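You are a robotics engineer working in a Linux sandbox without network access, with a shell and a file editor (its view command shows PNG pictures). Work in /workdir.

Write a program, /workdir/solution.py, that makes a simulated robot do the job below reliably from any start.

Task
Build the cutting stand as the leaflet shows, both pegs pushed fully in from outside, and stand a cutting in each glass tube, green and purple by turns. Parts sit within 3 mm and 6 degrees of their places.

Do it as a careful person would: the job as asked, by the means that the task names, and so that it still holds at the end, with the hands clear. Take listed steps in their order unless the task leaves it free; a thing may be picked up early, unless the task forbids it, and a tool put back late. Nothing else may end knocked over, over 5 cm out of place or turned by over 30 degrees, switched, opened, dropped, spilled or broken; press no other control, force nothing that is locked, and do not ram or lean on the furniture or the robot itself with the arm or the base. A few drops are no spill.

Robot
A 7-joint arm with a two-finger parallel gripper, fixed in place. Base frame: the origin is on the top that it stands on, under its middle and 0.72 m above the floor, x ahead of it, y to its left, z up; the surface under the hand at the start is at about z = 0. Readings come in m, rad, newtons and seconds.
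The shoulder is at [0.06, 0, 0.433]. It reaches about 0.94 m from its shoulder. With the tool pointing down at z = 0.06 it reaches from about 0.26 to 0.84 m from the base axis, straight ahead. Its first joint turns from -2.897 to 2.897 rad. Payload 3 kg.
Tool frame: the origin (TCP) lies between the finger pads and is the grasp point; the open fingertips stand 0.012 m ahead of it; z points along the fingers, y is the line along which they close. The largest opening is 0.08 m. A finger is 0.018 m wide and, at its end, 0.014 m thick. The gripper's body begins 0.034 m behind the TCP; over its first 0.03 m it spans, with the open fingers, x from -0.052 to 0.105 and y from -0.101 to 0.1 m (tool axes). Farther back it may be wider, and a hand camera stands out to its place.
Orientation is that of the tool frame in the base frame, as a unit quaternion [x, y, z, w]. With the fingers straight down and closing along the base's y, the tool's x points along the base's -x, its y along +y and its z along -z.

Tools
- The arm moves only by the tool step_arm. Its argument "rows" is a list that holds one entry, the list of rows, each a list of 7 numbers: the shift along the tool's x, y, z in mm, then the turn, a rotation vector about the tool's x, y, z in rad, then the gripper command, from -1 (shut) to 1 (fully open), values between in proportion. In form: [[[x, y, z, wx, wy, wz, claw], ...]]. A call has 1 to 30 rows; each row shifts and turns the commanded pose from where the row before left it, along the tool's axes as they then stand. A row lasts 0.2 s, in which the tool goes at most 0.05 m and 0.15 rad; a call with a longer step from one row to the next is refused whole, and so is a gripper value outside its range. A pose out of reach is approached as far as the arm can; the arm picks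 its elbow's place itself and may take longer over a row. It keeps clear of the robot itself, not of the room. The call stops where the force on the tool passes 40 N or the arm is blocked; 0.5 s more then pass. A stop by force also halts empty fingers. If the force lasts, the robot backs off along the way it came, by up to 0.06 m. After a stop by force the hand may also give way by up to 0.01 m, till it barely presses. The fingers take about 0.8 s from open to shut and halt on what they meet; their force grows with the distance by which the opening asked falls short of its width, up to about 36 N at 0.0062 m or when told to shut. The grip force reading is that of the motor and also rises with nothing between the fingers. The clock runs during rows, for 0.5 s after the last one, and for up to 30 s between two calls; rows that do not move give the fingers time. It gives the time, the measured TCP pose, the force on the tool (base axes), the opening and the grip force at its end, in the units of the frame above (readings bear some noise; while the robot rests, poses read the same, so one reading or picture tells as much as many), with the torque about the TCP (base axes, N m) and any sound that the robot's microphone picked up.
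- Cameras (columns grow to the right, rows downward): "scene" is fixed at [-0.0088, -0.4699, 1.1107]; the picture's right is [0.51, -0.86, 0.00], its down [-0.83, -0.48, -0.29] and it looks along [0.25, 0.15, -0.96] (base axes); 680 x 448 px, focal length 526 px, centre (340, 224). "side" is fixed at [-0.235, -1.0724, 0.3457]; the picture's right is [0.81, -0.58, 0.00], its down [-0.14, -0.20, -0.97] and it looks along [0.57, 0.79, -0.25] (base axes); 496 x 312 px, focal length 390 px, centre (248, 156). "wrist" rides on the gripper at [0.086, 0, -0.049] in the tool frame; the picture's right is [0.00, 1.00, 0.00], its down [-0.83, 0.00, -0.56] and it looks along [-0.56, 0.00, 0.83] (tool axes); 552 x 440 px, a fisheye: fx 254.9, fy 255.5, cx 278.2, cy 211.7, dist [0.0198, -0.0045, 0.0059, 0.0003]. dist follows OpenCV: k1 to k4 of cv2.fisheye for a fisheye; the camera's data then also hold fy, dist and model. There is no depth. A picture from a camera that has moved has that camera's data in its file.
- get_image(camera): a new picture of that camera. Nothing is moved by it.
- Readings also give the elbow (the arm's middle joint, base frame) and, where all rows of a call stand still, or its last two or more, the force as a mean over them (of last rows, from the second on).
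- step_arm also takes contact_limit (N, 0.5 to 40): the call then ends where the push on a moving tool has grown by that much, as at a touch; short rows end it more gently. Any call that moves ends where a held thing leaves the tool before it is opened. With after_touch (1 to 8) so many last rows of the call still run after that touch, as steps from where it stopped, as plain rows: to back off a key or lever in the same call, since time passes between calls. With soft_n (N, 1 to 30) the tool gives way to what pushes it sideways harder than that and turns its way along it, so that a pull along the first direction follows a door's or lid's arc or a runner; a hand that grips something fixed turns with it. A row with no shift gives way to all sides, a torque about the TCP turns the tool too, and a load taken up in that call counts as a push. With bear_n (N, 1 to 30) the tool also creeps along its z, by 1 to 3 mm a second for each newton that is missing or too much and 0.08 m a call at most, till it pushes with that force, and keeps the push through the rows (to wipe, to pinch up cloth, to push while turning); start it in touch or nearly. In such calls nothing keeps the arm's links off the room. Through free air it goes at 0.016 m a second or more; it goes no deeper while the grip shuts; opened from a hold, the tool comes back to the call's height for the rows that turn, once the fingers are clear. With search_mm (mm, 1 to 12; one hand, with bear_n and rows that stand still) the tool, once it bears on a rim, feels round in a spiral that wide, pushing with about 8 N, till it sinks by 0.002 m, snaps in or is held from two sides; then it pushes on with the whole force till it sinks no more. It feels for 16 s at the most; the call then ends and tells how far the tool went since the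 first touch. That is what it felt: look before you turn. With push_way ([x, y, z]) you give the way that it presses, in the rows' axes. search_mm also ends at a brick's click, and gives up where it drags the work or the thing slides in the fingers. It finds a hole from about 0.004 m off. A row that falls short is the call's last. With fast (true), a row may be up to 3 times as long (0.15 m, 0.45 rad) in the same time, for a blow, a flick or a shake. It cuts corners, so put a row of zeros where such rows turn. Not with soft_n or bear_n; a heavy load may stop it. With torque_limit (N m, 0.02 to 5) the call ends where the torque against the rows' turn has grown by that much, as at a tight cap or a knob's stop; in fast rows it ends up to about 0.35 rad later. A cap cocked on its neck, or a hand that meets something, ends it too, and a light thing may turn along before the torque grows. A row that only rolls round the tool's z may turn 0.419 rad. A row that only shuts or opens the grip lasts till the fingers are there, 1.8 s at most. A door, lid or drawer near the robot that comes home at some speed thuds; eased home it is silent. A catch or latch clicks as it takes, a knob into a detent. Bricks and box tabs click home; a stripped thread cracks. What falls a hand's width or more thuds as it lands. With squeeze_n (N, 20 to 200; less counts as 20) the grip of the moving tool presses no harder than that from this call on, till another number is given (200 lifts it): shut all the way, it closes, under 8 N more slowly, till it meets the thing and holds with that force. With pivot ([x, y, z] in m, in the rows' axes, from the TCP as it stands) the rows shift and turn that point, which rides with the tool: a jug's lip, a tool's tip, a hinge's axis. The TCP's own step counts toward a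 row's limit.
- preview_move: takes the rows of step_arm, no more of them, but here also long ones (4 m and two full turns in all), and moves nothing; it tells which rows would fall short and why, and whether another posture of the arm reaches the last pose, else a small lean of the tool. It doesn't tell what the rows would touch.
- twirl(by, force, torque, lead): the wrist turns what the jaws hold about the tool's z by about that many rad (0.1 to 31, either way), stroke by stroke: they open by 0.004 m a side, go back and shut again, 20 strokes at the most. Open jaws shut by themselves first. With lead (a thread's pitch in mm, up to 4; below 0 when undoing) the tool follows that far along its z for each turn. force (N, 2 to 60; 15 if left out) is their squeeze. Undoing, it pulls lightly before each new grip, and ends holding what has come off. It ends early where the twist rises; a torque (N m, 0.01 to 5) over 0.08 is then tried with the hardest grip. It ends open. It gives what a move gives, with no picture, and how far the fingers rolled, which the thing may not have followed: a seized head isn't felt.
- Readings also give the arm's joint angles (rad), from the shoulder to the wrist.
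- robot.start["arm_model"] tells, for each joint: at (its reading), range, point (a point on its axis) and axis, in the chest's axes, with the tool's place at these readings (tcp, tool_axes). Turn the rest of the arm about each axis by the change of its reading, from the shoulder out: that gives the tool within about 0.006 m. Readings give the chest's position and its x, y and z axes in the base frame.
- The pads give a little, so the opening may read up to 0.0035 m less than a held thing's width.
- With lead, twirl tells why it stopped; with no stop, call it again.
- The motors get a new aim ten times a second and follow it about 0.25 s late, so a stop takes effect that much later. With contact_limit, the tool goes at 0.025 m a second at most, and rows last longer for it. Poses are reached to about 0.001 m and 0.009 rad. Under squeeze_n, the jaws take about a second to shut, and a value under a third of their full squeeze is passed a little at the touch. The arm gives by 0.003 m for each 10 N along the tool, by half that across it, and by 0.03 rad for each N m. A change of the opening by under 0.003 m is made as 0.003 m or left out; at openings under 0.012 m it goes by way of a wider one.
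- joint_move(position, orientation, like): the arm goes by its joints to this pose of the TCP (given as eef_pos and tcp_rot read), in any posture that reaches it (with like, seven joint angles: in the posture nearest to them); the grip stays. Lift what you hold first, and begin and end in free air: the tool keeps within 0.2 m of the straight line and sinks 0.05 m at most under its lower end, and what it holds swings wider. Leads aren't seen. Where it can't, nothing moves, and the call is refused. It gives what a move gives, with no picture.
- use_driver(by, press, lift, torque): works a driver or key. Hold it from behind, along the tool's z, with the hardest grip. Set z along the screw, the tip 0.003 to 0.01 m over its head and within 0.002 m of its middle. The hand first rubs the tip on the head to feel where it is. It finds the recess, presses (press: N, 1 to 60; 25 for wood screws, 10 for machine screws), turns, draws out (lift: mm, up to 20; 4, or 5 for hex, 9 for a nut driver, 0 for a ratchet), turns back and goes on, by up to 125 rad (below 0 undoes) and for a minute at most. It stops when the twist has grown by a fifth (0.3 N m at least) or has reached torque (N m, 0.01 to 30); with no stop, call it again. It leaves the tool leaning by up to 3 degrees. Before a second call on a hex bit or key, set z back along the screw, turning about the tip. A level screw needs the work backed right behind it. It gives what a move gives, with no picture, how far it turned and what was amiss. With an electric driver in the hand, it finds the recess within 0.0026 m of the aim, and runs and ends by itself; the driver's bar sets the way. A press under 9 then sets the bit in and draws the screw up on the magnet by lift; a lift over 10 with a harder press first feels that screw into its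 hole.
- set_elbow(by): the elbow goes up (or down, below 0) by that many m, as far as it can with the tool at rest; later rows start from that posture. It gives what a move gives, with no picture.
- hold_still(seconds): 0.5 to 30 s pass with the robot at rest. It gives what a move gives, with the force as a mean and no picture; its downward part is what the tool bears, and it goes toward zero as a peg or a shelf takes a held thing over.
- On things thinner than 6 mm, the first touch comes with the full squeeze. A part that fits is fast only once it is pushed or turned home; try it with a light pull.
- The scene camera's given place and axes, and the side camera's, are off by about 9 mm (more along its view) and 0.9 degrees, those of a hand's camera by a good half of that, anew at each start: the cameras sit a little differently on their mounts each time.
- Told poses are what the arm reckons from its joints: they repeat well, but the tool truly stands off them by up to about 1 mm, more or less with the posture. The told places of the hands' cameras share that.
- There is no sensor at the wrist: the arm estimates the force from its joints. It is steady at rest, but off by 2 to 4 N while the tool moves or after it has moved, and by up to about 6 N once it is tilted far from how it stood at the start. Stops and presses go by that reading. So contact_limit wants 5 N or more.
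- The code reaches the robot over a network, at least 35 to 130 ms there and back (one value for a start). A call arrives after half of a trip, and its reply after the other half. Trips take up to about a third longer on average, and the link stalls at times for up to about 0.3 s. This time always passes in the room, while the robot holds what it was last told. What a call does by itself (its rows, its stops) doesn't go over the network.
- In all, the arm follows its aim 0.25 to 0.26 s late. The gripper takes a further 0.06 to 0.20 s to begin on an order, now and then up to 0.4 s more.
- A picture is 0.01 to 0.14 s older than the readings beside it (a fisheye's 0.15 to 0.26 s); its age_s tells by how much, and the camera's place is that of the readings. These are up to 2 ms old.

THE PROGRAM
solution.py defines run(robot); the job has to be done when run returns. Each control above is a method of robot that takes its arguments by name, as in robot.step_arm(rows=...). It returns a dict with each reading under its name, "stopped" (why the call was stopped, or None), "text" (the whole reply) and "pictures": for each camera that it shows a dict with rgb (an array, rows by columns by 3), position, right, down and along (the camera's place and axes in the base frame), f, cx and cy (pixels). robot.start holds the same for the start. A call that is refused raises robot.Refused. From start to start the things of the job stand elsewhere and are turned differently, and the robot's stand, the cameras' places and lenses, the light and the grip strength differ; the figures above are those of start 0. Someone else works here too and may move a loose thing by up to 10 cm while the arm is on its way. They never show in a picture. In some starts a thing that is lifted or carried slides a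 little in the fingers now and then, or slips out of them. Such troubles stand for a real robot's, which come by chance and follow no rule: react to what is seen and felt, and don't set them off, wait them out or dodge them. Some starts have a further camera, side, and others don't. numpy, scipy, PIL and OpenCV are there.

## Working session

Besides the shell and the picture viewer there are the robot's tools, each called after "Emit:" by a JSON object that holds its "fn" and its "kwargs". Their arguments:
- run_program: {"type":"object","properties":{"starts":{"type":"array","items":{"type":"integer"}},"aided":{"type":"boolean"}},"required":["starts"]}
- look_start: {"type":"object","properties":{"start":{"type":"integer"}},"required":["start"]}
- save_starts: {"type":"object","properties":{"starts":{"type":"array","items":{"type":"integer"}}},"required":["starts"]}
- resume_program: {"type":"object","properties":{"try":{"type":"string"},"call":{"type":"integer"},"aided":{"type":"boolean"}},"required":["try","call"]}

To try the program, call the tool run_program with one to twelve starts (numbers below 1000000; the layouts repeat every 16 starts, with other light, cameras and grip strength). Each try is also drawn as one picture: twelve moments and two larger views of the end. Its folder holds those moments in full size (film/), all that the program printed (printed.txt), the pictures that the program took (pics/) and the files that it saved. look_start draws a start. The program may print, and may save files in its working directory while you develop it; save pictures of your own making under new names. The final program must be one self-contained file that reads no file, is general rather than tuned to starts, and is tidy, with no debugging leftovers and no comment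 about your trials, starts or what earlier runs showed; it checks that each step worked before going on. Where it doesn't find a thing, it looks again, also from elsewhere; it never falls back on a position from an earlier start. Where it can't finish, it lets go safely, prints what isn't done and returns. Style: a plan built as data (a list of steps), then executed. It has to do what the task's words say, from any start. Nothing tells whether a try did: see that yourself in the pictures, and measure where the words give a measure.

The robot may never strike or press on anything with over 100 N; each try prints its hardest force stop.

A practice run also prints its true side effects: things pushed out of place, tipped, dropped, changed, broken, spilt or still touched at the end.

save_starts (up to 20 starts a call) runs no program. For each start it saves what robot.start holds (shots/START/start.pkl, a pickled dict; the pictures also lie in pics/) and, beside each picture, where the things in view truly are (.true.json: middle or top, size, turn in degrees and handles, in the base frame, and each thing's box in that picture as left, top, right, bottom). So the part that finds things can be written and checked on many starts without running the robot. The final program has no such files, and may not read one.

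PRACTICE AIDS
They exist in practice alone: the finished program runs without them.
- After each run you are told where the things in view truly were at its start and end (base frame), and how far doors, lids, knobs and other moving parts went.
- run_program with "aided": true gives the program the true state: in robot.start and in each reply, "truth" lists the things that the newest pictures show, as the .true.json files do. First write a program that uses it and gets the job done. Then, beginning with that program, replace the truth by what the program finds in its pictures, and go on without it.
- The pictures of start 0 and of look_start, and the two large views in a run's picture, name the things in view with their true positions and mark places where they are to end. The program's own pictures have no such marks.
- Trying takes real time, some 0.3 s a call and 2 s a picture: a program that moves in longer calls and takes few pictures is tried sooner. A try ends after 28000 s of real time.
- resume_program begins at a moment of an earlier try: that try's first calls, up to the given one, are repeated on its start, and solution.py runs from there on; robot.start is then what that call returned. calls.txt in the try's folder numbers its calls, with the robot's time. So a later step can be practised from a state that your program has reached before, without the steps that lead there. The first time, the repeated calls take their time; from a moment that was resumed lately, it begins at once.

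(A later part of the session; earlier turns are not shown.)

```bash
cd /workdir && cat src/40_arm.py src/50_grips.py src/55_plan.py
```

```text
# ---------------------------------------------------------------- driving the arm

WIDEST = 0.08
ROW_TIME = 0.2


class Arm:
    """The robot's controls, in terms of poses in the base frame."""

    def __init__(self, robot):
        self.robot = robot
        self.mishaps = (Trouble, robot.Refused, ValueError, LookupError)       # what may end a step early
        self.hand = Body("hand", None)
        self.mounts = collections.defaultdict(Mount)
        self._note(robot.start)
        self.aim = self.T       # the commanded pose, from which the next rows go on
        self.opening = min(self.width, WIDEST)
        self.first = {name: self._view(name, picture) for name, picture in robot.start["pictures"].items()}
        self.at_rest = True

    @property
    def T(self):
        return self.hand.T

    def _note(self, reply):
        self.hand.T = pose(reply["eef_pos"])
        self.hand.T[:3, :3] = Rotation.from_quat(reply["tcp_rot"]).as_matrix()
        self.q, self.stopped = np.array(reply["joint angles"], float), reply.get("stopped")
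        self.width, self.squeeze = reply["width"], reply["grasp_force"]
        self.force = np.array(reply["force"], float)  # dev
        self.hand.shape = hand_shape(round(self.width, 3))
        self.at_rest = False

    def _view(self, camera, picture):
        return View(picture, self.mounts[camera], self.T, round(self.width, 3))

    def _send(self, moves, **options):
        claw = float(np.clip(2 * self.opening / WIDEST - 1, -1, 1))
        rows = [[float(v) for v in move * [1e3, 1e3, 1e3, 1, 1, 1]] + [claw] for move in moves]
        self._note(self.robot.step_arm(rows=[rows], **options))

    def _arrived(self, aim):
        """Notes the commanded pose, unless the tool has stayed far from it."""
        distance, angle = gap(self.T, aim)
        near = distance < 0.005 and angle < 0.04
        self.aim = aim if near else self.T
        return near

    def glide(self, corners, speed=0.06, touch=None, rest=False, **options):
        """Goes straight from pose to pose; touch (N) ends it at a contact. Tells whether it got there."""
        way = [self.aim] + list(corners)
        poses = line_up(way, speed * ROW_TIME, 0.06)
        moves = [twist(move) for move in inv(poses[:-1]) @ poses[1:]] + [np.zeros(6)] * (2 if rest else 0)
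        if touch:
            options["contact_limit"] = touch
        for some in np.array_split(np.array(moves), -(-len(moves) // 30)):
            self._send(some, **options)
            if self.stopped:
                poses = line_up(way, 0.0003, 0.003)
                self._arrived(poses[np.argmin(((poses - self.T)[:, :3] ** 2 @ [0.01, 0.01, 0.01, 1]).sum(1))])
                return False
        self.at_rest = rest
        return self._arrived(way[-1])

    def land(self, T, tip, axis, tolerances):
        """Goes to T, and comes at it anew along an axis till a tip is as near to its place as the tolerances ask.

        tip is in the tool's axes; each tolerance is a direction, divided by the miss that is allowed along it.
        """
        way = [T]
        for _ in range(8):
            self.aim = blend(self.aim, self.T, 0.4)
            if not self.glide(way, touch=10, rest=True):
                return False
            note("      land", (carry(self.T, tip) - carry(T, tip)) @ tolerances.T)  # dev
            if np.linalg.norm(tolerances @ (carry(self.T, tip) - carry(T, tip))) < 1:
                break
            way = [moved(T, 0.002 * axis), T]
        return True

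    def feel(self, way):
        """Presses the held thing along a way and feels round for a hole, till it sinks no more."""
        self._send(np.zeros((2, 6)), bear_n=8, search_mm=4, push_way=(way @ self.T[:3, :3]).tolist())
        self.aim = self.T

    def wipe(self, stroke):
        """Goes along a stroke with the fingertips bearing lightly on what is under them."""
        count = int(np.linalg.norm(stroke) / 0.003) + 1
        move = np.append(stroke @ self.T[:3, :3] / count, np.zeros(3))
        self._send([0 * move] * 4 + [move] * count, bear_n=5)
        self.aim = self.T

    def jaws(self, opening, squeeze=None):
        self.opening = min(opening, WIDEST)
        self._send(np.zeros((3, 6)), **({"squeeze_n": squeeze} if squeeze else {}))
        self.at_rest = True

    def swing(self, q):
        """Goes by its joints to this posture, in halves if the robot won't do it at once. Tells whether it got there."""
        T = forward(q)[0]
        try:
            self._note(self.robot.joint_move(position=T[:3, 3].tolist(), like=q.tolist(),
                                             orientation=Rotation.from_matrix(T[:3, :3]).as_quat().tolist()))
        except self.robot.Refused:
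            return np.abs(q - self.q).max() > 0.6 and self.swing((self.q + q) / 2) and self.swing(q)
        self._arrived(T)
        return not self.stopped

    def look(self, camera="wrist"):
        if not self.at_rest:
            self._send(np.zeros((1, 6)))
            self.at_rest = True
        view = self._view(camera, self.robot.get_image(camera=camera)["pictures"][camera])
        self.hand.T = view.tool
        return view


# ---------------------------------------------------------------- grips

# T is the tool's pose in the part's axes; the fingers come at the part with this opening and close to this width.
Grip = collections.namedtuple("Grip", "T width opening cost")
TIPS = {"end": [(0, 0, -TENON)], "rail": [(-END_AT, 0, -5), (END_AT, 0, -5)], "peg": [(24, 0, 0)],
        "tube": [(0, 0, 0)], "cutting": [(0, 0, 0)]}    # the points that go in first
SCANT_OPENING = 0.01
FINGERTIPS = np.array(list(itertools.product((-9.5, 9.5), (-14, 14), [12]))) * MM       # corners of the shut fingers


def grips_at(point, closing, tilt, width, cost, spare=14):
    """The two grips, one each way round, that point down the part's z and then lean about the closing direction."""
    T = frame(np.array(point) * MM, -EZ, np.cross(closing, -EZ)) @ pose(turn=tilt * DEG * EY)
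    return [Grip(T @ turned(turn), width * MM, (width + spare) * MM, cost) for turn in (0, np.pi)]


def fingertip(tilt):
    """How far the fingers' lowest corner lies under the TCP, in mm, when the tool leans by so many degrees."""
    return 12 * np.cos(tilt * DEG) + 9.5 * np.abs(np.sin(tilt * DEG))


def poor_sight(kind, grip):
    """A cost for a grip with which the hand's camera sees the part's tips badly."""
    camera, tips = grip.T @ CAMERA, np.array(TIPS[kind]) * MM
    if kind == "rail":
        slots = carry(inv(camera), tips)
        return 1.2 * (np.abs(np.arctan2(slots[:, 1], slots[:, 2]) / DEG + 12).min() > 27)
    return (max(26 - np.arccos(unit(camera[:3, 3] - tips[0])[2]) / DEG, 0) / 12) ** 2


@functools.lru_cache(None)
def grips(kind):
    """All the grips that are worth trying on a kind of part."""
    found = []
    if kind == "end":
        for tilt in steps(90, 15):
            found += grips_at((0, 0, 86), EX, tilt, 11.8, 0, 16)
            for x in steps(10, 2.5) if tilt else [0]:
                found += grips_at((x, 0, 88), EY, tilt, 28, 1 + abs(x) / 10)
    elif kind == "rail":
        for x, tilt, above in itertools.product(steps(96, 8), steps(50, 10), (-8.5, -3.5)):
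            found += grips_at((x, 0, above + fingertip(tilt)), EY, tilt, 56, (x / 45) ** 2 + 1.5 * (above > -5), 12)
    elif kind == "base":        # a finger in each of two cups
        return [grip for x in (-20, 20, -60, 60) for grip in grips_at((x, 0, 8), EX, 0, 14, abs(x) / 20, 12)]
    elif kind == "tray":        # across the ends' holder
        return [grip for x, tilt in itertools.product(range(-15, 106, 15), steps(30, 15))
                for grip in grips_at((x, -90.2, 13 + fingertip(tilt)), EY, tilt, 39.5, abs(x) / 60 + abs(tilt) / 30)]
    elif kind == "board":       # across either rack
        return [grip for (y, top, width), x, tilt in itertools.product(((0, 48, 40), (115, 58, 30)), (-75, -25), steps(15, 15))
                for grip in grips_at((x, y, top - 8), EY, tilt, width, abs(x) / 100 + abs(tilt) / 30)]
    elif kind == "peg":
        for tilt, back in itertools.product(steps(60, 15), (0, 3)):
            x = -2 - back - fingertip(90 - abs(tilt)) * (tilt <= 0) - 12 * (tilt > 0)
            found += grips_at((x, 0, fingertip(tilt) - 5.2), EY, tilt, 14, 0.1 * back, 12)
        for tilt in steps(75, 15):
            found += grips_at((4, 0, fingertip(tilt) - 5.2), EX, tilt, 39.5, 1, 12)
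        return [grip._replace(T=pose(turn=quarter * np.pi / 2 * EX) @ grip.T) for quarter in range(4) for grip in found]
    else:
        for yaw, tilt in itertools.product(range(0, 180, 15), steps(90, 15)):
            found += grips_at((0, 0, TUBE_LENGTH - 13), heading(yaw * DEG), tilt, 2 * TUBE_RADIUS, 0)
    found = [grip._replace(cost=grip.cost + poor_sight(kind, grip)) for grip in found]
    if kind == "rail":
        found += [grip._replace(T=pose(turn=np.pi * EX) @ grip.T) for grip in found]
    return found


def skewed_grips(kind):
    """Grips that are set a little askew and open less widely, for a part in a tight spot."""
    usual, draw = grips(kind), np.random.default_rng(0)
    offsets = draw.uniform(-1, 1, (8000, 6)) * spread([2, 3, 1.5], [15, 7, 15]) - spread([0, 0, 1.5], 0)
    spares = draw.choice([0.006, 0.01], len(offsets))
    return [Grip(grip.T @ change, grip.width, grip.width + spare, grip.cost + 3 * np.linalg.norm(change - np.eye(4)))
            for grip, change, spare in zip(itertools.cycle(usual), pose(offsets[:, :3], offsets[:, 3:]), spares)]


def stem_tools(cutting, ways):
    """Poses of the tool in a cutting's axes. Each way gives, in mm and degrees: the height on the stem, the roll round
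    it from straight above, the tilt towards the leaves, the skew, how far the fingers reach under the stem, and a turn.
    """
    height, roll, tilt, skew, under, turn = np.asarray(ways, float).T
    down = frame((0, 0, 0), EZ, 0.01 * EX - cutting.at()[2, :3])
    x = -6 * np.clip(tilt / 15, -1, 1)
    z = (fingertip(tilt) - under + x * np.sin(tilt * DEG)) / np.cos(tilt * DEG)
    return (down @ pose(np.outer(height * MM, EZ), np.outer(roll * DEG, EZ)) @ frame((0, 0, 0), EX, EZ)
            @ turned(skew * DEG) @ pose(turn=np.outer(tilt * DEG, EY)) @ pose(-MM * np.column_stack([x, 0 * x, z]))
            @ turned(np.pi * (turn > 0)))


def stem_grips(cutting):
    """Firm grips on a cutting's stem, with which it can be stood in a tube."""
    lying = abs(cutting.at()[2, 2]) < 0.7
    ways = np.array(list(itertools.product((116, 106, 94, 80), steps(16, 4) if lying else range(0, 360, 15),
                                           range(-60, 16, 15), [0], (4.5, 7, 10) if lying else [10], (0, 1))))
    costs = (116 - ways[:, 0]) / 30 + lying * np.abs(ways[:, 1]) / 20 + 0.12 * (10 - ways[:, 4])
    tools = stem_tools(cutting, ways)
    costs += 2 * ((tools @ CAMERA)[:, 2, 3] > LEAF_AT * MM) + (ways[:, 2] + 30).clip(0) / 20    # where the cut end won't show
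    return [Grip(T, 2 * STEM_RADIUS * MM, 0.016, cost) for T, cost in zip(tools, costs)]


def stem_room(cutting, room, ways):
    """For ways to grip a cutting, the least of the room round the hand, the spare reach and the depth of the grip."""
    tools = cutting.at() @ stem_tools(cutting, ways)
    spare = np.minimum(0.3 * spare_reach(tools) - MM, (ways[:, 4] - 0.7) * MM)
    near = spare > -0.008
    if near.any():
        gaps = room.gaps(tools[near], hand_shape(SCANT_OPENING), 0.012) + 0.004 * (room.kinds == "cutting")
        spare[near] = np.minimum(spare[near], gaps.min(1) + 0.3 * MM)
    return np.where(near, spare.clip(-0.008), -0.008) + 0.1 * spare


def scant_grips(cutting, room, least):
    """The grips on a cutting in a tight spot that find the most room, and this much at least; they serve to move it."""
    draw, found = np.random.default_rng(0), []
    high, low = np.array([118, 35, 45, 5, 6, 1]), np.array([8, -35, -60, -5, 0.7, -1])
    ways = draw.uniform(low, high, (5000, 6))
    for scale in 0.1 * 0.68 ** np.arange(9):
        spare = stem_room(cutting, room, ways)
        order = np.argsort(-spare - 1e-5 * ways[:, 0])[:50]
        found += [Grip(T, 2 * STEM_RADIUS * MM, SCANT_OPENING, 12 - 2 * margin / MM)
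                  for T, margin in zip(stem_tools(cutting, ways[order]), spare[order]) if margin > max(least, 0)]
        ways = np.clip(np.repeat(ways[order], 12, 0) + scale * (high - low) * draw.normal(size=(600, 6)), low, high)
    return found


def pinched(kind, T, grip):
    """The pose in the tool's axes that a part at T takes as the pads close on it."""
    across = T[1, :3]
    if kind in ("tube", "cutting"):
        normal = T[:3, :3] @ unit(across * [1, 1, 0])
    else:
        normal = T[:3, :3] @ np.round(across)
    T = pose(turn=np.cross(normal, EY)) @ T
    return moved(T, -EY * carry(T, np.zeros(3) if kind == "cutting" else grip.T[:3, 3]))


# ---------------------------------------------------------------- ways to take a part and to put it

Take = collections.namedtuple("Take", "part grip approach lift q cost")
Put = collections.namedtuple("Put", "goal way retreat q cost")
Slide = collections.namedtuple("Slide", "grip goal q cost")
Seat = collections.namedtuple("Seat", "goals way")      # goals(grip) gives the part's poses and their costs
# How near to the robot and to tall things the stand and the tray may be left, and how far they may be slid and turned.
LEEWAY = {"base": (0.105, 0.05, (0.02, 0.042, 0.065, 0.09), 36), "tray": (0.078, 0.0, (0.02, 0.042), 24)}


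def shifted(T, shifts):
    return [moved(T, shift) for shift in shifts]


class Planner:
    """Finds how a part can be taken from where it is and put at a seat, with the bench as it stands."""

    def __init__(self, bench, part, grazing=False):
        """With grazing, the hand may just touch the table, the board and the leaflet."""
        self.bench, self.part = bench, part
        self.room = bench.room([part])
        if grazing:
            self.room.least[np.isin(self.room.kinds, ("table", "board", "leaflet"))] = -0.3 * MM
        self.outside = bench.room([part] + bench.group(bench.base) + [bench.board] * (part.kind == "tube"))
        self.brush = (4 if part.kind == "cutting" else 1) * MM      # how far the part's blocks may be cut into

    def hand_tightness(self, tools, options):
        """For tool poses, each with its grip, how tight it is for the open hand, and how far from upright."""
        cost = np.where(spare_reach(tools) > 0, 0.6 * np.arccos(-tools[:, 2, 2].clip(-1, 1)) ** 2, np.inf)
        openings = np.array([grip.opening for grip in options])
        for opening in np.unique(openings):
            some = (openings == opening) & np.isfinite(cost)
            cost[some] += self.room.tightness(tools[some], hand_shape(opening))
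        return cost

    def lifts(self):
        """Ways, as shifts, by which the part itself gets free: straight up, or a little up, aside and up."""
        T, shape = self.part.at(), self.part.shape
        resting = self.room.gaps(T[None], shape)[0].clip(None, 0) - 1.5 * self.brush

        def rise(shift, heights, clear):
            return next((shift + h * EZ for h in heights if self.room.gap(moved(T, shift + h * EZ)[None], shape)[0] > clear),
                        shift + heights[-1] * EZ)

        free = rise(0 * EZ, (0.012, 0.026, 0.048), 0.003)
        ways = [[free]] + [[free, free + far * heading(yaw_of(T) + angle * DEG)]
                           for far in (0.03, 0.06, 0.11) for angle in range(0, 360, 45)]
        found = []
        for way in ways:
            way = way + [rise(way[-1], (0.05, 0.075, 0.1, 0.13), SWING_MARGIN)]
            poses = line_up(shifted(T, [0 * EZ] + way), 0.006)
            cost = self.room.tightness(poses, shape, resting).max() + self.room.tightness(poses[-1:], shape)[0]
            found.append((cost + (len(way) > 2) * (1 + 5 * np.linalg.norm(way[1][:2])), way))
        return sorted((entry for entry in found if np.isfinite(entry[0])), key=lambda entry: entry[0])

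    def ways_out(self, tool, hand, T, more=()):
        """The ways, as shifts, by which the open hand gets clear of the part at T, each with its cost."""
        own, back = Room([Body("own", self.part.shape, T)]), -tool[:3, 2]
        if self.part.kind == "cutting" and T[2, 2] > 0.7:       # a rising hand would lift it by its leaves
            level = unit(back * [1, 1, 0])
            ways = [[0.06 * level], [0.045 * level, 0.045 * level + 0.06 * back], [0.045 * level, 0.045 * level + 0.07 * EZ]]
        else:
            ways = [[0.06 * back], [0.06 * EZ], [0.025 * back, 0.025 * back + 0.06 * EZ]]
        for way in (*ways, *more):
            poses = line_up(shifted(tool, [0 * EZ] + way), 0.006)
            cost, gaps = self.room.tightness(poses, hand)[2:].max(), own.gap(poses, hand)
            if np.isfinite(cost) and gaps.min() > min(gaps[0], 0) - self.brush and self.room.gap(poses[-1:], hand)[0] > 0.005:
                yield cost, way

    def take(self, grip, lifts):
        """How to come at the part with a grip and to lift it; None where that can't be done."""
        tool, hand = self.part.at() @ grip.T, hand_shape(grip.opening)
        for extra, lift in lifts:
            tight = self.room.tightness(line_up(shifted(tool, [0 * EZ] + lift), 0.008), hand_shape(grip.width))
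            if np.isfinite(tight.max()):
                for cost, way in self.ways_out(tool, hand, self.part.at(), [lift]):
                    effort, q = self.room.posture_path(shifted(tool, way[::-1] + [0 * EZ] + lift), [(hand, np.eye(4))])
                    if q is not None:
                        return Take(self.part, grip, way[::-1], lift, q[0], extra + tight[2:].max() + cost + effort)
                return None
        return None

    def put(self, grip, goal, way):
        """How to bring the part to a goal along a way of shifts, and to leave it there; None where that can't be done."""
        tool, shape = goal @ grip.T, self.part.shape
        loads = [(hand_shape(grip.width), np.eye(4)), (shape, inv(grip.T))]
        poses = line_up(shifted(tool, way + [0 * EZ]), 0.008)
        resting = self.outside.gaps(goal[None], shape)[0].clip(0) - 2 * MM
        tight = self.room.tightness(poses, loads[0][0]).max() + self.outside.tightness(poses @ loads[1][1], shape, resting).max()
        if np.isfinite(tight):
            for cost, retreat in self.ways_out(tool, hand_shape(grip.opening), goal):
                effort, q = self.room.posture_path(shifted(tool, way + [0 * EZ] + retreat), loads)
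                return None if q is None else Put(goal, way, retreat, q[0], tight + cost + effort)
        return None

    def goals(self, options, seat):
        """Every pair of a grip and a goal at which the hand has room, as (cost, index of the grip, goal)."""
        entries = [(cost, index, goal) for index, grip in enumerate(options) for goal, cost in zip(*seat.goals(grip))]
        costs, indices, goals = (np.array(column) for column in zip(*entries))
        tools = goals @ np.array([grip.T for grip in options])[indices]
        costs = costs + self.hand_tightness(tools, [options[index] for index in indices])
        return [entry for entry in zip(costs, indices, goals) if np.isfinite(entry[0])]

    def best_put(self, options, seat):
        """The best of these grips for putting the part at a seat, and how to do it; (None, None) if none will do."""
        grip, best = None, None
        for cost, index, goal in sorted(self.goals(options, seat), key=lambda entry: entry[0]):
            if best and cost > best.cost - 0.1:
                break
            put = self.put(options[index], goal, seat.way)
            if put and (not best or cost + put.cost < best.cost):
                grip, best = options[index], put._replace(cost=cost + put.cost)
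        return grip, best

    def best_take(self, options, seat):
        """The best way to take the part such that it can then be put at the seat; None if there is none."""
        tools, lifts, own = self.part.at() @ np.array([grip.T for grip in options]), self.lifts(), Room([self.part])
        costs = np.array([grip.cost for grip in options]) + self.hand_tightness(tools, options)
        for failed in self.bench.tried:
            costs += 2 * np.exp(-np.linalg.norm((tools - failed)[:, :3] * [2, 2, 2, 40], axis=(1, 2)))
        order = [index for index in np.argsort(costs)[:np.isfinite(costs).sum()]
                 if own.gap(tools[index, None], hand_shape(options[index].opening))[0] > MM - self.brush]
        takes, puts, best, tried = {}, {}, None, 0
        for batch in np.array_split(order, len(order) // 120 + 1) if order and lifts else ():
            if best:
                break
            pairs = [(costs[batch[k]] + cost, batch[k], goal) for cost, k, goal in self.goals([options[i] for i in batch], seat)]
            for cost, index, goal in sorted(pairs, key=lambda entry: entry[0]):
                if best and (cost > best.cost - 0.5 or tried > 60):
                    break
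                key = np.round(goal @ options[index].T, 3).tobytes()
                if takes.get(index, True) is None or puts.get(key, True) is None:
                    continue
                tried += bool(best)
                if index not in takes:
                    takes[index] = self.take(options[index], lifts)
                if takes[index] and key not in puts:
                    puts[key] = self.put(options[index], goal, seat.way)
                if takes[index] and puts[key] and (not best or cost + takes[index].cost + puts[key].cost < best.cost):
                    best = takes[index]._replace(cost=cost + takes[index].cost + puts[key].cost)
        return best

    def slide(self, options, goal):
        """The best way to slide the part over the table to a goal with one of these grips; None if there is none."""
        group, found = self.bench.group(self.part), []
        room, riders = self.bench.room(group), Room(group[1:] + [self.bench.table])
        for grip in options:
            hand, (start, end) = hand_shape(grip.opening), np.array([self.part.at(), goal]) @ grip.T
            corners = [moved(start, 0.06 * EZ), start, end, moved(end, 0.06 * EZ)]
            cost = grip.cost + room.tightness(line_up(corners), hand).max() + riders.tightness(start[None], hand)[0]
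            effort, q = room.posture_path(corners, [(hand, np.eye(4))]) if np.isfinite(cost) else (np.inf, None)
            if q is not None:
                found.append(Slide(grip, goal, q[0], cost + effort))
        return min(found, key=lambda slide: slide.cost, default=None)

    def elbow_room(self, origin, points):
        """A short slide that gives these points of the part (mm) more room; None if they have enough."""
        bench, T, (from_robot, from_others, reaches, turn) = self.bench, self.part.T, LEEWAY[self.part.kind]
        goals = np.array([T] + [moved(origin @ turned(yaw * DEG), far * heading(way * DEG))
                                for far in reaches for way in range(0, 360, 30) for yaw in steps(turn, 6)])
        places = (np.array([[x, y, 0, 1000] for x, y in points]) * MM @ goals.transpose(0, 2, 1))[..., :3] * [1, 1, 0] + 0.09 * EZ
        tall = [body for body in bench.bodies if body.kind in ("tube", "leaflet", "cutting")]
        robot, others = (ball_gaps(places, np.zeros(len(points)), Room(bodies).blocks).min(2) for bodies in ([bench.mounting], tall))
        if robot[0].min() > from_robot and others[0].min() >= from_others:
            return None
        cost = (((from_robot + 0.045 - robot).clip(0) / 0.03) ** 2 + ((0.08 - others).clip(0) / 0.03) ** 2).sum(1)
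        cost += (((np.linalg.norm(places, axis=-1) - 0.67).clip(0) / 0.04) ** 2).sum(1)
        cost += np.linalg.norm((goals - T)[:, :3] * [0.5, 0.5, 0, 8], axis=(1, 2))
        room = bench.room(bench.group(self.part) + [bench.table])
        for index in np.argsort(cost)[:(cost < cost[0] - 1).sum()]:
            gaps = room.gap(line_up([T, goals[index]], 0.005, 0.03), self.part.shape)
            slide = gaps.min() >= min(gaps[0], 0.01) and gaps[-1] > 0.01 and self.slide(grips(self.part.kind), goals[index])
            if slide:
                return slide
        return None

    def parking(self):
        """A seat on a free part of the table, or for a tube in its rack, from which the part can be taken anew."""
        bench, part = self.bench, self.part
        if part.kind == "tube":
            holes = [bench.board.T @ spot(x, 0, SHEET + 1, yaw) for x in RACK_HOLES for yaw in range(0, 360, 30)]
            return Seat(lambda grip: (holes, np.zeros(len(holes))), [0.125 * EZ])
        row = np.linspace(bench.tray.T[:3, 3], bench.board.T[:3, 3], 16)
        spots = (row[:, None] + np.outer(steps(0.24, 0.04), bench.board.T[:3, 1])).reshape(-1, 3) * [1, 1, 0]
        free = ball_gaps(spots[:, None] + 0.03 * EZ, np.zeros(1), bench.room([part, bench.table]).blocks).min((1, 2))
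        cost = ((np.linalg.norm(spots, axis=1) - 0.52) / 0.15) ** 2 + ((0.17 - free).clip(0) / 0.03) ** 2
        up = part.at()[2, :3]
        if part.kind != "cutting":
            ups = [np.round(up / np.abs(up).max() / 1.999)]
        else:
            ups = np.array([unit(up * [1, 1, 0])] if abs(up[2]) < 0.7 else [EX, -EX, EY, -EY]) + 0.08 * EZ
        goals, costs = [], []
        for up, index, yaw in itertools.product(ups, np.argsort(cost)[:4], np.arange(12) * 30 * DEG):
            T = turned(yaw) @ inv(frame((0, 0, 0), up, np.roll(up, 1)))
            middles, axes, half = placed(T[None], part.shape)
            lowest = (middles[:, 2] - (np.abs(axes[:, 2]) * half).sum(1)).min()
            for drop in np.array([1.2, 7, 14, 24]) * MM:
                goals.append(moved(T, spots[index] - middles[0] * [1, 1, 0] + (drop - lowest) * EZ))
                costs.append(cost[index] - 30 * lowest + 300 * drop + (part.kind == "cutting") * (1 + T[:3, 2] @ unit(spots[index])))
        return Seat(lambda grip: (goals, costs), [0.06 * EZ])
```

```bash
cd /workdir && cat src/60_loosen.py src/70_bench.py
```

```text
# ---------------------------------------------------------------- cuttings that the hand can't get at

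# The shut hand's poses (above, down, across and up again), its posture, and whether it rolls the stem from above.
Sweep = collections.namedtuple("Sweep", "tools q rolls")
STEM_MARKS = np.outer(np.arange(0, 141, 10), EZ) * MM   # from the cut end to where the leaves bear
PROBES = np.array(list(itertools.product((15, 35, 55, 75, 95, 108, 118), steps(25, 5), (-30, -15, -7, 0, 7, 15, 30),
                                         [0], (1.7, 4), [0])))


def floor_at(board, points):
    """The height of the board or the table under these points."""
    x, y, _ = np.moveaxis(carry(inv(board), points), -1, 0)
    return SHEET * MM * ((np.abs(x) < 0.13) & (np.abs(y - 0.065) < 0.14))


def laid(board, leaves, way):
    """The pose of a cutting that lies with its leaves over a point, and points this way."""
    way, along = unit(way * [1, 1, 0]), STEM_MARKS[-1, 2] - STEM_MARKS[:, 2]
    points = leaves * [1, 1, 0] - np.outer(along, way)
    heights = floor_at(board, points) + STEM_RADIUS * MM
    top = heights[-1] + 0.011
    slope = ((top - heights[:-1]) / along[:-1]).min()
    return frame(points[0] + (top - slope * along[0]) * EZ, way + slope * EZ, EZ)


class Loosener(Planner):
    """Finds how a lying cutting can be given more room: by a sweep with the fingertips, or by sliding the board."""

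    def __init__(self, bench, cutting):
        super().__init__(bench, cutting, grazing=True)

    def outcome(self, board, leaves, way):
        """Where the cutting comes to lie if it's moved like this, and how much room there then is to grip it."""
        bench = self.bench
        others = [body for body in bench.bodies if body is not self.part and bench.board not in body.chain()]
        others += [Body(body.name, body.shape, board @ inv(bench.board.T) @ body.at(), kind=body.kind)
                   for body in bench.bodies if body is not self.part and bench.board in body.chain()]
        room = Room(others)
        poses = np.array([laid(board, leaves, carry(turned(turn), way)) for turn in steps(36, 4) * DEG])
        free = (room.gaps(poses, self.part.shape)[:, room.blocks[0][:, 2] > 0.01] > -0.003).all(1)
        if not free.any():
            return None, -1.0
        cutting = Body("cutting", self.part.shape, poses[free.argmax()])
        return cutting.T, stem_room(cutting, room, PROBES).max() - 0.0001 * free.argmax()

    def board_slides(self, origin):
        """Short slides of the board, each as its worth, the cutting's pose after it, and a way to plan it."""
        bench, board = self.bench, self.bench.board
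        marks, middle = carry(self.part.at(), STEM_MARKS), spot(0, 65, 0)
        floors = floor_at(board.T, marks)
        prop = np.argmin((marks[:, 2] - floors)[:-3])       # where the stem bears
        room = bench.room(bench.group(board) + [bench.table, self.part])
        for far, way, yaw in itertools.product((0.02, 0.042), range(0, 360, 30), steps(24, 8)):
            goal = origin @ pose(far * heading(way * DEG)) @ middle @ turned(yaw * DEG) @ inv(middle)
            gaps = room.gap(line_up([board.T, goal], 0.01, 0.05), board.shape)
            if gap(origin, goal)[0] < 0.046 and gap(board.T, goal)[0] > 0.012 and gaps.min() >= min(gaps[0], 0.01):
                taken = carry(goal @ inv(board.T), marks)
                leaves = taken[-1] if floors[-1] else marks[-1]
                end = taken[prop] if floors[prop] else marks[prop]
                T, spare = self.outcome(goal, leaves, leaves - end)
                yield spare - 0.001, T, functools.partial(Planner(bench, board).slide, grips("board"), goal)

    def fingers_behind(self, point, push):
        """Poses of the shut hand with its fingertips behind a point of the stem, or else on it to roll it along.

        Gives the poses, their costs, and which of them get past the stem.
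        """
        board, hand = self.bench.board.T, hand_shape(0.0)
        leans = [0 * EZ] + [lean * DEG * heading(yaw_of(board) + way * DEG) for lean in (8, 16, 24, 32) for way in range(0, 360, 45)]
        upright = np.array([frame((0, 0, 0), -EZ, heading(yaw_of(board) + yaw * DEG)) for yaw in range(0, 360, 15)])
        tools = (pose(turn=leans)[:, None] @ upright).reshape(-1, 4, 4)
        corners = FINGERTIPS @ tools[:, :3, :3].transpose(0, 2, 1)
        depth = np.clip(point[2] - floor_at(board, point) - MM, MM, 0.005)
        places = point - np.outer(depth + corners[..., 2].min(1), EZ) - np.outer((corners @ push).min(1), push)
        heels = np.repeat([38, 32, 27, 24, 21.5, 17, 13, 9, 6], len(tools)) * MM        # how far they reach behind the stem
        tools = moved(np.tile(tools, (9, 1, 1)), np.tile(places, (9, 1)) - np.outer(heels, push))
        able = np.append(spare_reach(tools[:-1]) > 0.004, True)
        tools, heels, own = tools[able], heels[able], Room([self.part]).gaps(tools[able], hand)
        stem, leaves = own[:, 0], own[:, 1:].min(1)
        tools = moved(tools, tools[:, :3, 2] * (stem[:, None] + 1.5 * MM).clip(None, 0))
        cost = self.room.tightness(tools, hand) - 2 * tools[:, 2, 2] + 300 * np.abs(stem.clip(-MM) - 0.003)
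        cost += 400 * (0.013 - heels).clip(0) + np.where((leaves > -0.003) & (stem < 0.008), 0, np.inf)
        return tools, cost, stem > -0.5 * MM

    def sweeps(self):
        """Sweeps across the stem, each as its worth, the cutting's pose after it, and a way to plan it."""
        marks, hand = carry(self.part.at(), STEM_MARKS), hand_shape(0.0)
        across = unit(np.cross(marks[-1] - marks[0], EZ))
        for mark, side in itertools.product((1, 3, 5, 9, 11), (1, -1)):
            tools, costs, past = self.fingers_behind(marks[mark], side * across)
            for clear in (True, False):
                some = np.nonzero(np.isfinite(costs) & (past == clear))[0]
                some = some[np.argsort(costs[some])[:120]]
                for skew, length in itertools.product(steps(30, 30), (0.022, 0.035, 0.05, 0.07)) if clear else [(0, 0.025)]:
                    stroke = length * side * carry(turned(skew * DEG), across)
                    total = costs[some] + np.max([self.room.tightness(moved(tools[some], share * stroke), hand)
                                                  for share in (0.5, 1)], 0)
                    if np.isfinite(total).any():
                        shift = stroke * (1 - 0.004 / length if clear else 0.4)
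                        leaves = marks[-1] + shift * (14 / mark if mark > 8 else 0)
                        T, spare = self.outcome(self.bench.board.T, leaves, leaves - marks[mark] - shift)
                        options = tools[some[np.argsort(total)[:min(np.isfinite(total).sum(), 8)]]]
                        yield spare - 0.0002 * total.min(), T, functools.partial(self.sweep, options, stroke, not clear)

    def sweep(self, options, stroke, rolls):
        """The first of these poses from which the shut hand can make a stroke; None if there is none."""
        hand = hand_shape(0.0)
        for tool in options:
            back = -0.06 * tool[:3, 2]
            tools = shifted(tool, [back, 0 * EZ, stroke, stroke + back])
            fresh = all(gap(tool, failed)[0] > 0.003 for failed in self.bench.tried)
            if fresh and np.isfinite(self.room.tightness(line_up(tools, 0.006), hand).max()):
                q = self.room.posture_path(tools, [(hand, np.eye(4))])[1]
                if q is not None:
                    return Sweep(tools, q[0], rolls)
        return None

    def best(self, origin):
        """The most promising sweep or slide, and where the cutting should lie after it; origin is the board's first pose."""
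        options = [option for option in (*self.sweeps(), *self.board_slides(origin)) if option[1] is not None]
        for worth, T, plan in sorted(options, key=lambda option: -option[0]):
            move = plan()
            if move:
                note("loosen", type(move).__name__, round(worth / MM, 1), show(inv(self.bench.board.T) @ T))  # dev
                return move, T
        raise Trouble(f"no way to take the {self.part.name}")


# ---------------------------------------------------------------- what stands where

FLAT = spread([8, 8, 0.8], [0.25, 0.25, 4])     # a thing that lies on the table, its place roughly known
MOUNT_SPREAD = spread([5, 5, 9], 0.8)
GOOD_MATCH = 0.74
CUTTINGS = {"green": 3, "purple": 2}
BOARD_AREA = ((-190, 190), (-40, 300), 20)      # mm; where the cuttings are looked for first
# The ways in which a kind of part may rest on a level surface.
RESTS = {"end": [spot(0, 0, TENON), spot(0, 0, 5.9) @ pose(turn=np.pi / 2 * EY)], "rail": [spot(0, 0, RAIL_THICK / 2)],
         "peg": [spot(0, 0, 6.9)], "tube": [np.eye(4), spot(0, 0, TUBE_RADIUS) @ pose(turn=np.pi / 2 * EY)]}


def in_axes(T, wide):
    """A spread, as seen from the axes T."""
    return np.sqrt(wide.reshape(2, 3) ** 2 @ T[:3, :3] ** 2).ravel()


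def middle_of(body):
    return placed(body.at()[None], body.shape)[0].mean(0)


class Bench:
    """The things on the table as far as they are known, and ways to look at them and to get about among them."""

    def __init__(self, arm):
        self.arm = arm
        self.table, self.mounting = Body("table", table_shape()), Body("mounting", mounting_shape())
        self.bodies = [self.table, self.mounting]
        self.board, self.tray = Body("board", board_shape()), Body("tray", tray_shape())
        self.base, self.leaflet = Body("base", base_shape()), Body("leaflet", leaflet_shape())
        self.parts = [Body("lower rail", rail_shape(40.6), spot(0, 0, 20), self.tray, "rail"),
                      Body("top rail", rail_shape(28.8), spot(0, 87, 20), self.tray, "rail")]
        self.parts += [Body("end", end_shape(), spot(x, -90, 26, 90), self.tray) for x in (5, 85)]
        self.parts += [Body("peg", peg_shape(), spot(x, -92.5, 15, 90), self.tray) for x in (-112, -67)]
        self.parts += [Body("tube", tube_shape(), spot(x, 0, SHEET), self.board) for x in RACK_HOLES]
        self.counter = Body("counter", counter_shape(), parent=self.board)
        self.rests = {self.board: np.eye(4), self.tray: np.eye(4), self.base: spot(0, 0, BASE_TOP), self.leaflet: LEAFLET_LEAN}
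        self.sightings = []
        self.tried = []         # poses of the tool at which taking a part has failed
        self.haunts = {}        # for each lost thing, a block round the place where it may be

    def group(self, body):
        """A body with all that ride on it."""
        return [body] + [b for b in self.parts if b is not body and body in b.chain()]

    def held(self):
        return [body for body in self.bodies if body.parent is self.arm.hand]

    def room(self, without=()):
        return Room([body for body in self.bodies if body.parent is not self.arm.hand and body not in without])

    def loads(self):
        return [(self.arm.hand.shape, np.eye(4))] + [(body.shape, body.T) for body in self.held()]

    def air(self):
        """The room for quick moves: it also spares the places where lost things may be."""
        return Room([body for body in self.bodies if body.parent is not self.arm.hand] + list(self.haunts.values()))

    def go(self, q):
        """Takes the arm to a posture through free air."""
        arm, barred = self.arm, []
        for _ in range(6):
            route = self.air().route(arm.q, q, self.loads(), barred)
            if route is None:
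                break
            for stop, straight in route:
                start = arm.q
                if not (arm.glide([forward(stop)[0]], touch=12) if straight else arm.swing(stop)):
                    break
            else:
                return
            if arm.stopped and self.held() and arm.width < arm.opening + 0.0007:
                raise Trouble("the part in the hand was lost on the way")
            if arm.stopped:
                arm.glide([forward((arm.q + start) / 2)[0]], touch=15)
                raise Trouble("the arm met something on its way")
            barred.append(np.array([start, stop]))
        raise Trouble("no free way for the arm")

    def vantage(self, points, distance, taken=(), floor=0.0, steep=1.0, facing=None, stem=None):
        """A posture from which the hand's camera sees these points, from another side than the views taken.

        floor is the tool's least height; facing is the normal of a plane that shouldn't be seen edge-on; stem is the
        direction of a line that is best seen square-on.
        """
        centre, lens = points.mean(0), self.arm.first["wrist"]
        sides = [EZ] + [np.cos(up * DEG) * heading(round_ * DEG) + np.sin(up * DEG) * EZ
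                        for up in (75, 60, 45, 30) for round_ in range(0, 360, 30)]
        options = list(itertools.product(sides, (1, 0.75, 1.35), np.arange(8) * 45 * DEG))
        side, scale, roll = (np.array(column) for column in zip(*options))
        cameras = np.array([frame(centre + s * k * distance, -s, np.cross(s, EX + 0.01 * EY)) for s, k, _ in options])
        tools = cameras @ turned(roll) @ inv(CAMERA)
        cost = 2 * np.abs(np.log(scale)) + steep * np.arccos(side[:, 2]) ** 2
        if facing is not None:
            cost += 5 * (np.abs(side @ facing) < 0.24)
        for view in taken:
            cost += 3 * np.exp((side @ unit(view.eye - centre) - 1) / 0.12) + 0.3 * tools[:, :3, 0] @ view.tool[:3, 0]
        if stem is not None:
            cost += 4 * (side @ stem) ** 2
            for view in taken:
                cost += 4 * (unit(np.cross(side, stem)) @ unit(np.cross(view.eye - centre, stem))) ** 4
        room, loads = self.air(), self.loads()
        able = np.nonzero((spare_reach(tools) > 0) & (tools[:, 2, 3] > floor))[0]
        able = able[room.load_gap(tools[able], loads) > SWING_MARGIN]
        least, best = np.inf, None
        for index in able[np.argsort(cost[able])][:260]:
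            if cost[index] > least:
                break
            total = cost[index] + 6 * (1 - lens.imagined(tools[index]).shows(points, self.bodies).mean())
            if total < least:
                effort, path = room.posture_path([tools[index]], loads, self.arm.q)
                if total + 0.6 * effort < least:
                    least, best = total + 0.6 * effort, path[0]
        if best is None:
            raise Trouble("no place to look from")
        return best

    def look_at(self, points, *wishes, **more):
        self.go(self.vantage(points, *wishes, **more))
        return self.arm.look()

    @staticmethod
    def patch(T, x, y, z):
        """A grid of points in a body's axes, given by their ranges in mm."""
        return carry(T, np.array(list(itertools.product(np.linspace(*x, 5), np.linspace(*y, 4), [z]))) * MM)

    @staticmethod
    def outline(body):
        """Points on and just over a body."""
        corners = np.array(list(itertools.product((-1, 1), repeat=3)))
        points = np.concatenate([block[:3] + corners * (block[3:] + MM) for block in body.shape.blocks])
        if body.kind == "cutting":
            points = np.concatenate([SPINE[::2], LEAVES[::4]])
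        return carry(body.at(), points)

    # ------------------------------------------------------------ the first survey

    def spy(self, body, views, centre, reach, yaws, cell):
        """Looks for a large thing with its riders in each of the views, and notes where it shows in them."""
        members = [b for b in self.group(body) if b.kind not in ("peg", "tube", "cutting")]
        others = [b for b in self.bodies if b not in members]
        place, seen = body.T, False
        for view in views:
            best, sighting = GOOD_MATCH, None
            for T in [place] + [T for _, T in scan(members, [self.rests[body]], centre, reach, yaws, [view], cell, 3)]:
                if any(gap(T, b.T)[0] < 0.17 for b in (self.board, self.tray, self.base) if b in others):
                    continue
                body.T = T
                found = fit([view], [(body, T, spread(8, [1, 1, 4]))], others + members, (5, 3, 2))
                match = pooled({member: found[member] for member in members})
                quality = match.share * match.count / (match.count + 0.04 * len(body.shape.points) + 1)
                if quality > best:
                    points = thinned(np.concatenate([view.edges(b, others + members)[:, 2] for b in members]), 16)
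                    best, place = quality, self.levelled(body)
                    sighting = (view, body, carry(inv(body.T), points), view.project(points))
            if sighting:
                seen = True
                self.sightings.append(sighting)
        body.T = place
        return seen

    def levelled(self, body):
        """The pose in which a large thing would rest exactly."""
        T = turned(yaw_of(body.T)) @ self.rests[body]
        T[:2, 3] = body.T[:2, 3]
        return T

    def calibrate(self, views):
        """Sets the cameras' mounts and the large things' places so that they agree with the sightings and the views."""
        mounts = list(dict.fromkeys(view.mount for view, _, _, _ in self.sightings))
        large = {body: self.levelled(body) for body in self.rests}

        def misses(x):
            for mount, (shift, turn) in zip(mounts, x[3 * len(large):].reshape(-1, 2, 3) * MOUNT_SPREAD.reshape(2, 3)):
                mount.T = pose(shift, turn)
            for (body, T), (dx, dy, yaw) in zip(large.items(), 0.03 * x.reshape(-1, 3)):
                body.T = turned(yaw) @ T
                body.T[:3, 3] = T[:3, 3] + [dx, dy, 0]
            return np.concatenate([(view.project(carry(body.T, points)) - pixels).ravel()
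                                   for view, body, points, pixels in self.sightings] + [x])

        misses(least_squares(misses, np.zeros(3 * len(large) + 6 * len(mounts)), loss="soft_l1", max_nfev=40).x)
        free = [(b, self.levelled(b), spread(4, 1) if b is self.leaflet else FLAT) for b in large]
        return fit(views, free + [(mount, np.eye(4), MOUNT_SPREAD) for mount in mounts], self.bodies, (4, 3, 2, 2))

    def find_layout(self):
        """Finds the board, the tray, the base and the leaflet roughly, from high above."""
        arm, scene = self.arm, self.arm.first["scene"]
        middle = scene.on_level(scene.centre, 0)
        if arm.T[2, 3] < 0.35:
            arm.glide([moved(arm.T, (0.36 - arm.T[2, 3]) * EZ)], 0.1)
        ceiling = Body("unknown", Shape(opaque=False).solid([-2000, -2000, 0], [2000, 2000, 290]))
        ceiling.T = frame(SHOULDER * [1, 1, 0], EZ, middle - SHOULDER) @ spot(2130, 0, 0)
        self.bodies.append(ceiling)
        places = [middle + 0.25 * heading(angle * DEG) * (angle > 0) for angle in (0, 360, 120, 240, 60, 180, 300)]
        views, taken = [scene], []
        for place in places:
            taken.append(self.look_at(self.patch(pose(place), (-200, 200), (-200, 200), 0), 0.52, taken[-1:], 0.33, 3))
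            views = views[len(taken) > 1:] + [taken[-1], arm.look("scene")]
            for body in (self.board, self.tray, self.base):
                if body not in self.bodies and self.spy(body, views, middle, 0.65, np.arange(120) * 3 * DEG, 0.004):
                    self.bodies += self.group(body)
            if self.board in self.bodies and self.leaflet not in self.bodies:
                behind, yaws = carry(self.board.T, [-0.28, 0.25, 0]), yaw_of(self.board.T) + steps(24, 2) * DEG
                if self.spy(self.leaflet, views + taken[:-1], behind, 0.26, yaws, 0.004):
                    self.bodies.append(self.leaflet)
            missing = [body.name for body in self.rests if body not in self.bodies]
            if not missing:
                self.bodies[self.bodies.index(ceiling)] = self.counter
                return taken
            views = views[:1] if len(taken) == 1 else []
        raise Trouble("not found: " + ", ".join(missing))

    def survey(self):
        """Measures where everything stands, and with that how the cameras truly sit."""
        views = self.find_layout()
        tour = [(self.tray, ((-130, 130), (-110, 110), 25), 0.27, 2), (self.base, ((-135, 135), (-40, 40), 1), 0.26, 1),
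                (self.board, BOARD_AREA, 0.36, 4)]
        for body, area, distance, count in tour:
            taken, facing = [], body.T[:3, 1] if body is self.board else None
            for _ in range(count):
                taken.append(self.look_at(self.patch(body.T, *area), distance, taken, 0.2, 1, facing))
                self.spy(body, taken[-1:], body.T[:3, 3], 0.13, yaw_of(body.T) + steps(30, 1.5) * DEG, 0.002)
            views += taken
        self.calibrate(views + [self.arm.look("scene")])
        self.counter.ride(None)
        if self.base.T[:2, 0] @ self.base.T[:2, 3] < 0:
            self.base.T = self.base.T @ turned(np.pi)
        self.find_plants(views[-5:])

    def find_plants(self, views):
        """Finds the cuttings on and around the board, with further views if some don't show in these."""
        centre, racked = carry(self.board.T, [0, 0.13, 0.05]), [self.board.T @ spot(x, 115, SHEET) for x in RACK_HOLES]
        for colour, count in CUTTINGS.items():
            found = find_cuttings(colour, views, self.bodies, centre, 0.42, racked)
            for _ in range(3):
                if len(found) < count:
                    views = views + [self.look_at(self.patch(self.board.T, *BOARD_AREA), 0.4, views, 0.24, 0.5, self.board.T[:3, 1])]
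                    found = max(find_cuttings(colour, views, self.bodies, centre, 0.42, racked), found, key=len)
            for cutting in found[:count]:
                self.bodies.append(cutting)
                x, y, _ = carry(inv(self.board.T), middle_of(cutting))
                cutting.ride(self.board if max(abs(x), abs(y - 0.065)) < 0.13 else None)
            self.parts += found[:count] + [Body(f"{colour} cutting", cutting_shape(), self.board.T, None, "cutting", colour)
                                           for _ in range(count - len(found))]

    # ------------------------------------------------------------ things that have moved

    def suspect(self, body, stray):
        """Keeps quick moves away from where a thing may be: up to stray (mm) from its last place."""
        axes = turned(yaw_of(body.at()))
        points = carry(inv(axes), np.concatenate([self.outline(member) for member in self.group(body)])) / MM
        self.haunts[body] = Body("haunt", Shape().solid(points.min(0) - [stray, stray, 500], points.max(0) + [stray, stray, 0]), axes)

    def lose(self, body):
        """Notes that a thing isn't where it was thought to be."""
        if body.parent not in (self.tray, self.board):
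            body.ride(None)
        gone = self.group(body)
        self.bodies = [other for other in self.bodies if other not in gone]

    def twin(self, body):
        """Whether a body stands in the place of another one of its kind."""
        return any(other.kind == body.kind and other is not body and np.linalg.norm(middle_of(other) - middle_of(body)) < 0.012
                   for other in self.bodies)

    def spy_part(self, part, views, centre, reach):
        """Looks for a rigid part in the views; tells whether it was found."""
        last, bodies = part.T, self.bodies + [part]
        rests = [moved(rest, level * MM * EZ) for rest in RESTS[part.kind] for level in (0, SHEET, 15, BASE_TOP)]
        yaws = np.arange(0, 360, 3 if part.kind == "rail" else 7.5) * DEG
        best, place = GOOD_MATCH - 0.12, None
        for T in [last] + [T for _, T in scan([part], rests, centre, reach, yaws, views, reach / 90, 12)]:
            part.T = T
            match = fit(views, [(part, T, in_axes(T, spread([3, 3, 4], 5)))], bodies, (6, 4, 3, 2, 2))[part]
            quality = match.share * match.count / (match.count + 0.06 * len(part.shape.points) + 2)
            note("  candidate", part.name, round(quality, 2), match, show(part.T))  # dev
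            if quality > best and not self.twin(part):
                best, place = quality, part.T
        part.T = last if place is None else place
        return place is not None

    def spy_cutting(self, cutting, views, centre, reach):
        """Looks for a cutting in the views; tells whether it was found."""
        last = cutting.T
        for found in find_cuttings(cutting.colour, views, self.bodies, centre, reach + 0.09, [last]):
            cutting.T = found.T
            if not self.twin(cutting):
                return True
        cutting.T = last
        return False

    def locate(self, body):
        """Looks for a thing where it was last, and then farther and farther from there; tells whether it was found."""
        last = middle_of(body) * [1, 1, 0]
        areas = [(last, 0.15), (last, 0.3)] + [(last + 0.33 * heading(angle * DEG), 0.2) for angle in range(0, 360, 60)]
        for centre, reach in areas[:2] if body in self.rests else areas:
            views, area = [], self.patch(pose(centre), (-800 * reach, 800 * reach), (-800 * reach, 800 * reach), 20)
            with contextlib.suppress(Trouble):
                for _ in range(4 if body.kind == "cutting" else 2):
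                    views.append(self.look_at(area, 0.14 + 0.8 * reach, views, 0.2))
            if len(views) < 2:
                continue
            if body in self.rests:
                found = self.spy(body, views, centre, reach, yaw_of(body.T) + steps(88, 2) * DEG, 0.003)
            else:
                found = (self.spy_cutting if body.kind == "cutting" else self.spy_part)(body, views, centre, reach)
            note("search", body.name, found, show(body.T))  # dev
            if found:
                return True
        return False

    def moved_along(self, part):
        """Looks whether the tray or the board that a lost part was on has moved; if not, the part counts as loose."""
        carrier, place, last = part.parent, part.T, part.parent.T
        part.ride(None)
        self.suspect(carrier, 60)
        self.locate(carrier)
        del self.haunts[carrier]
        distance, angle = gap(last, carrier.T)
        if distance > 0.005 or angle > 2.5 * DEG:
            part.parent, part.T = carrier, place
        else:
            carrier.T = last
        return part.parent is not None

    def search(self, body):
        """Tries to find a lost thing again; tells whether it was found."""
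        found = body.parent and self.moved_along(body) or self.locate(body)
        if found:
            self.haunts.pop(body, None)
            self.bodies += self.group(body)
        return found
```

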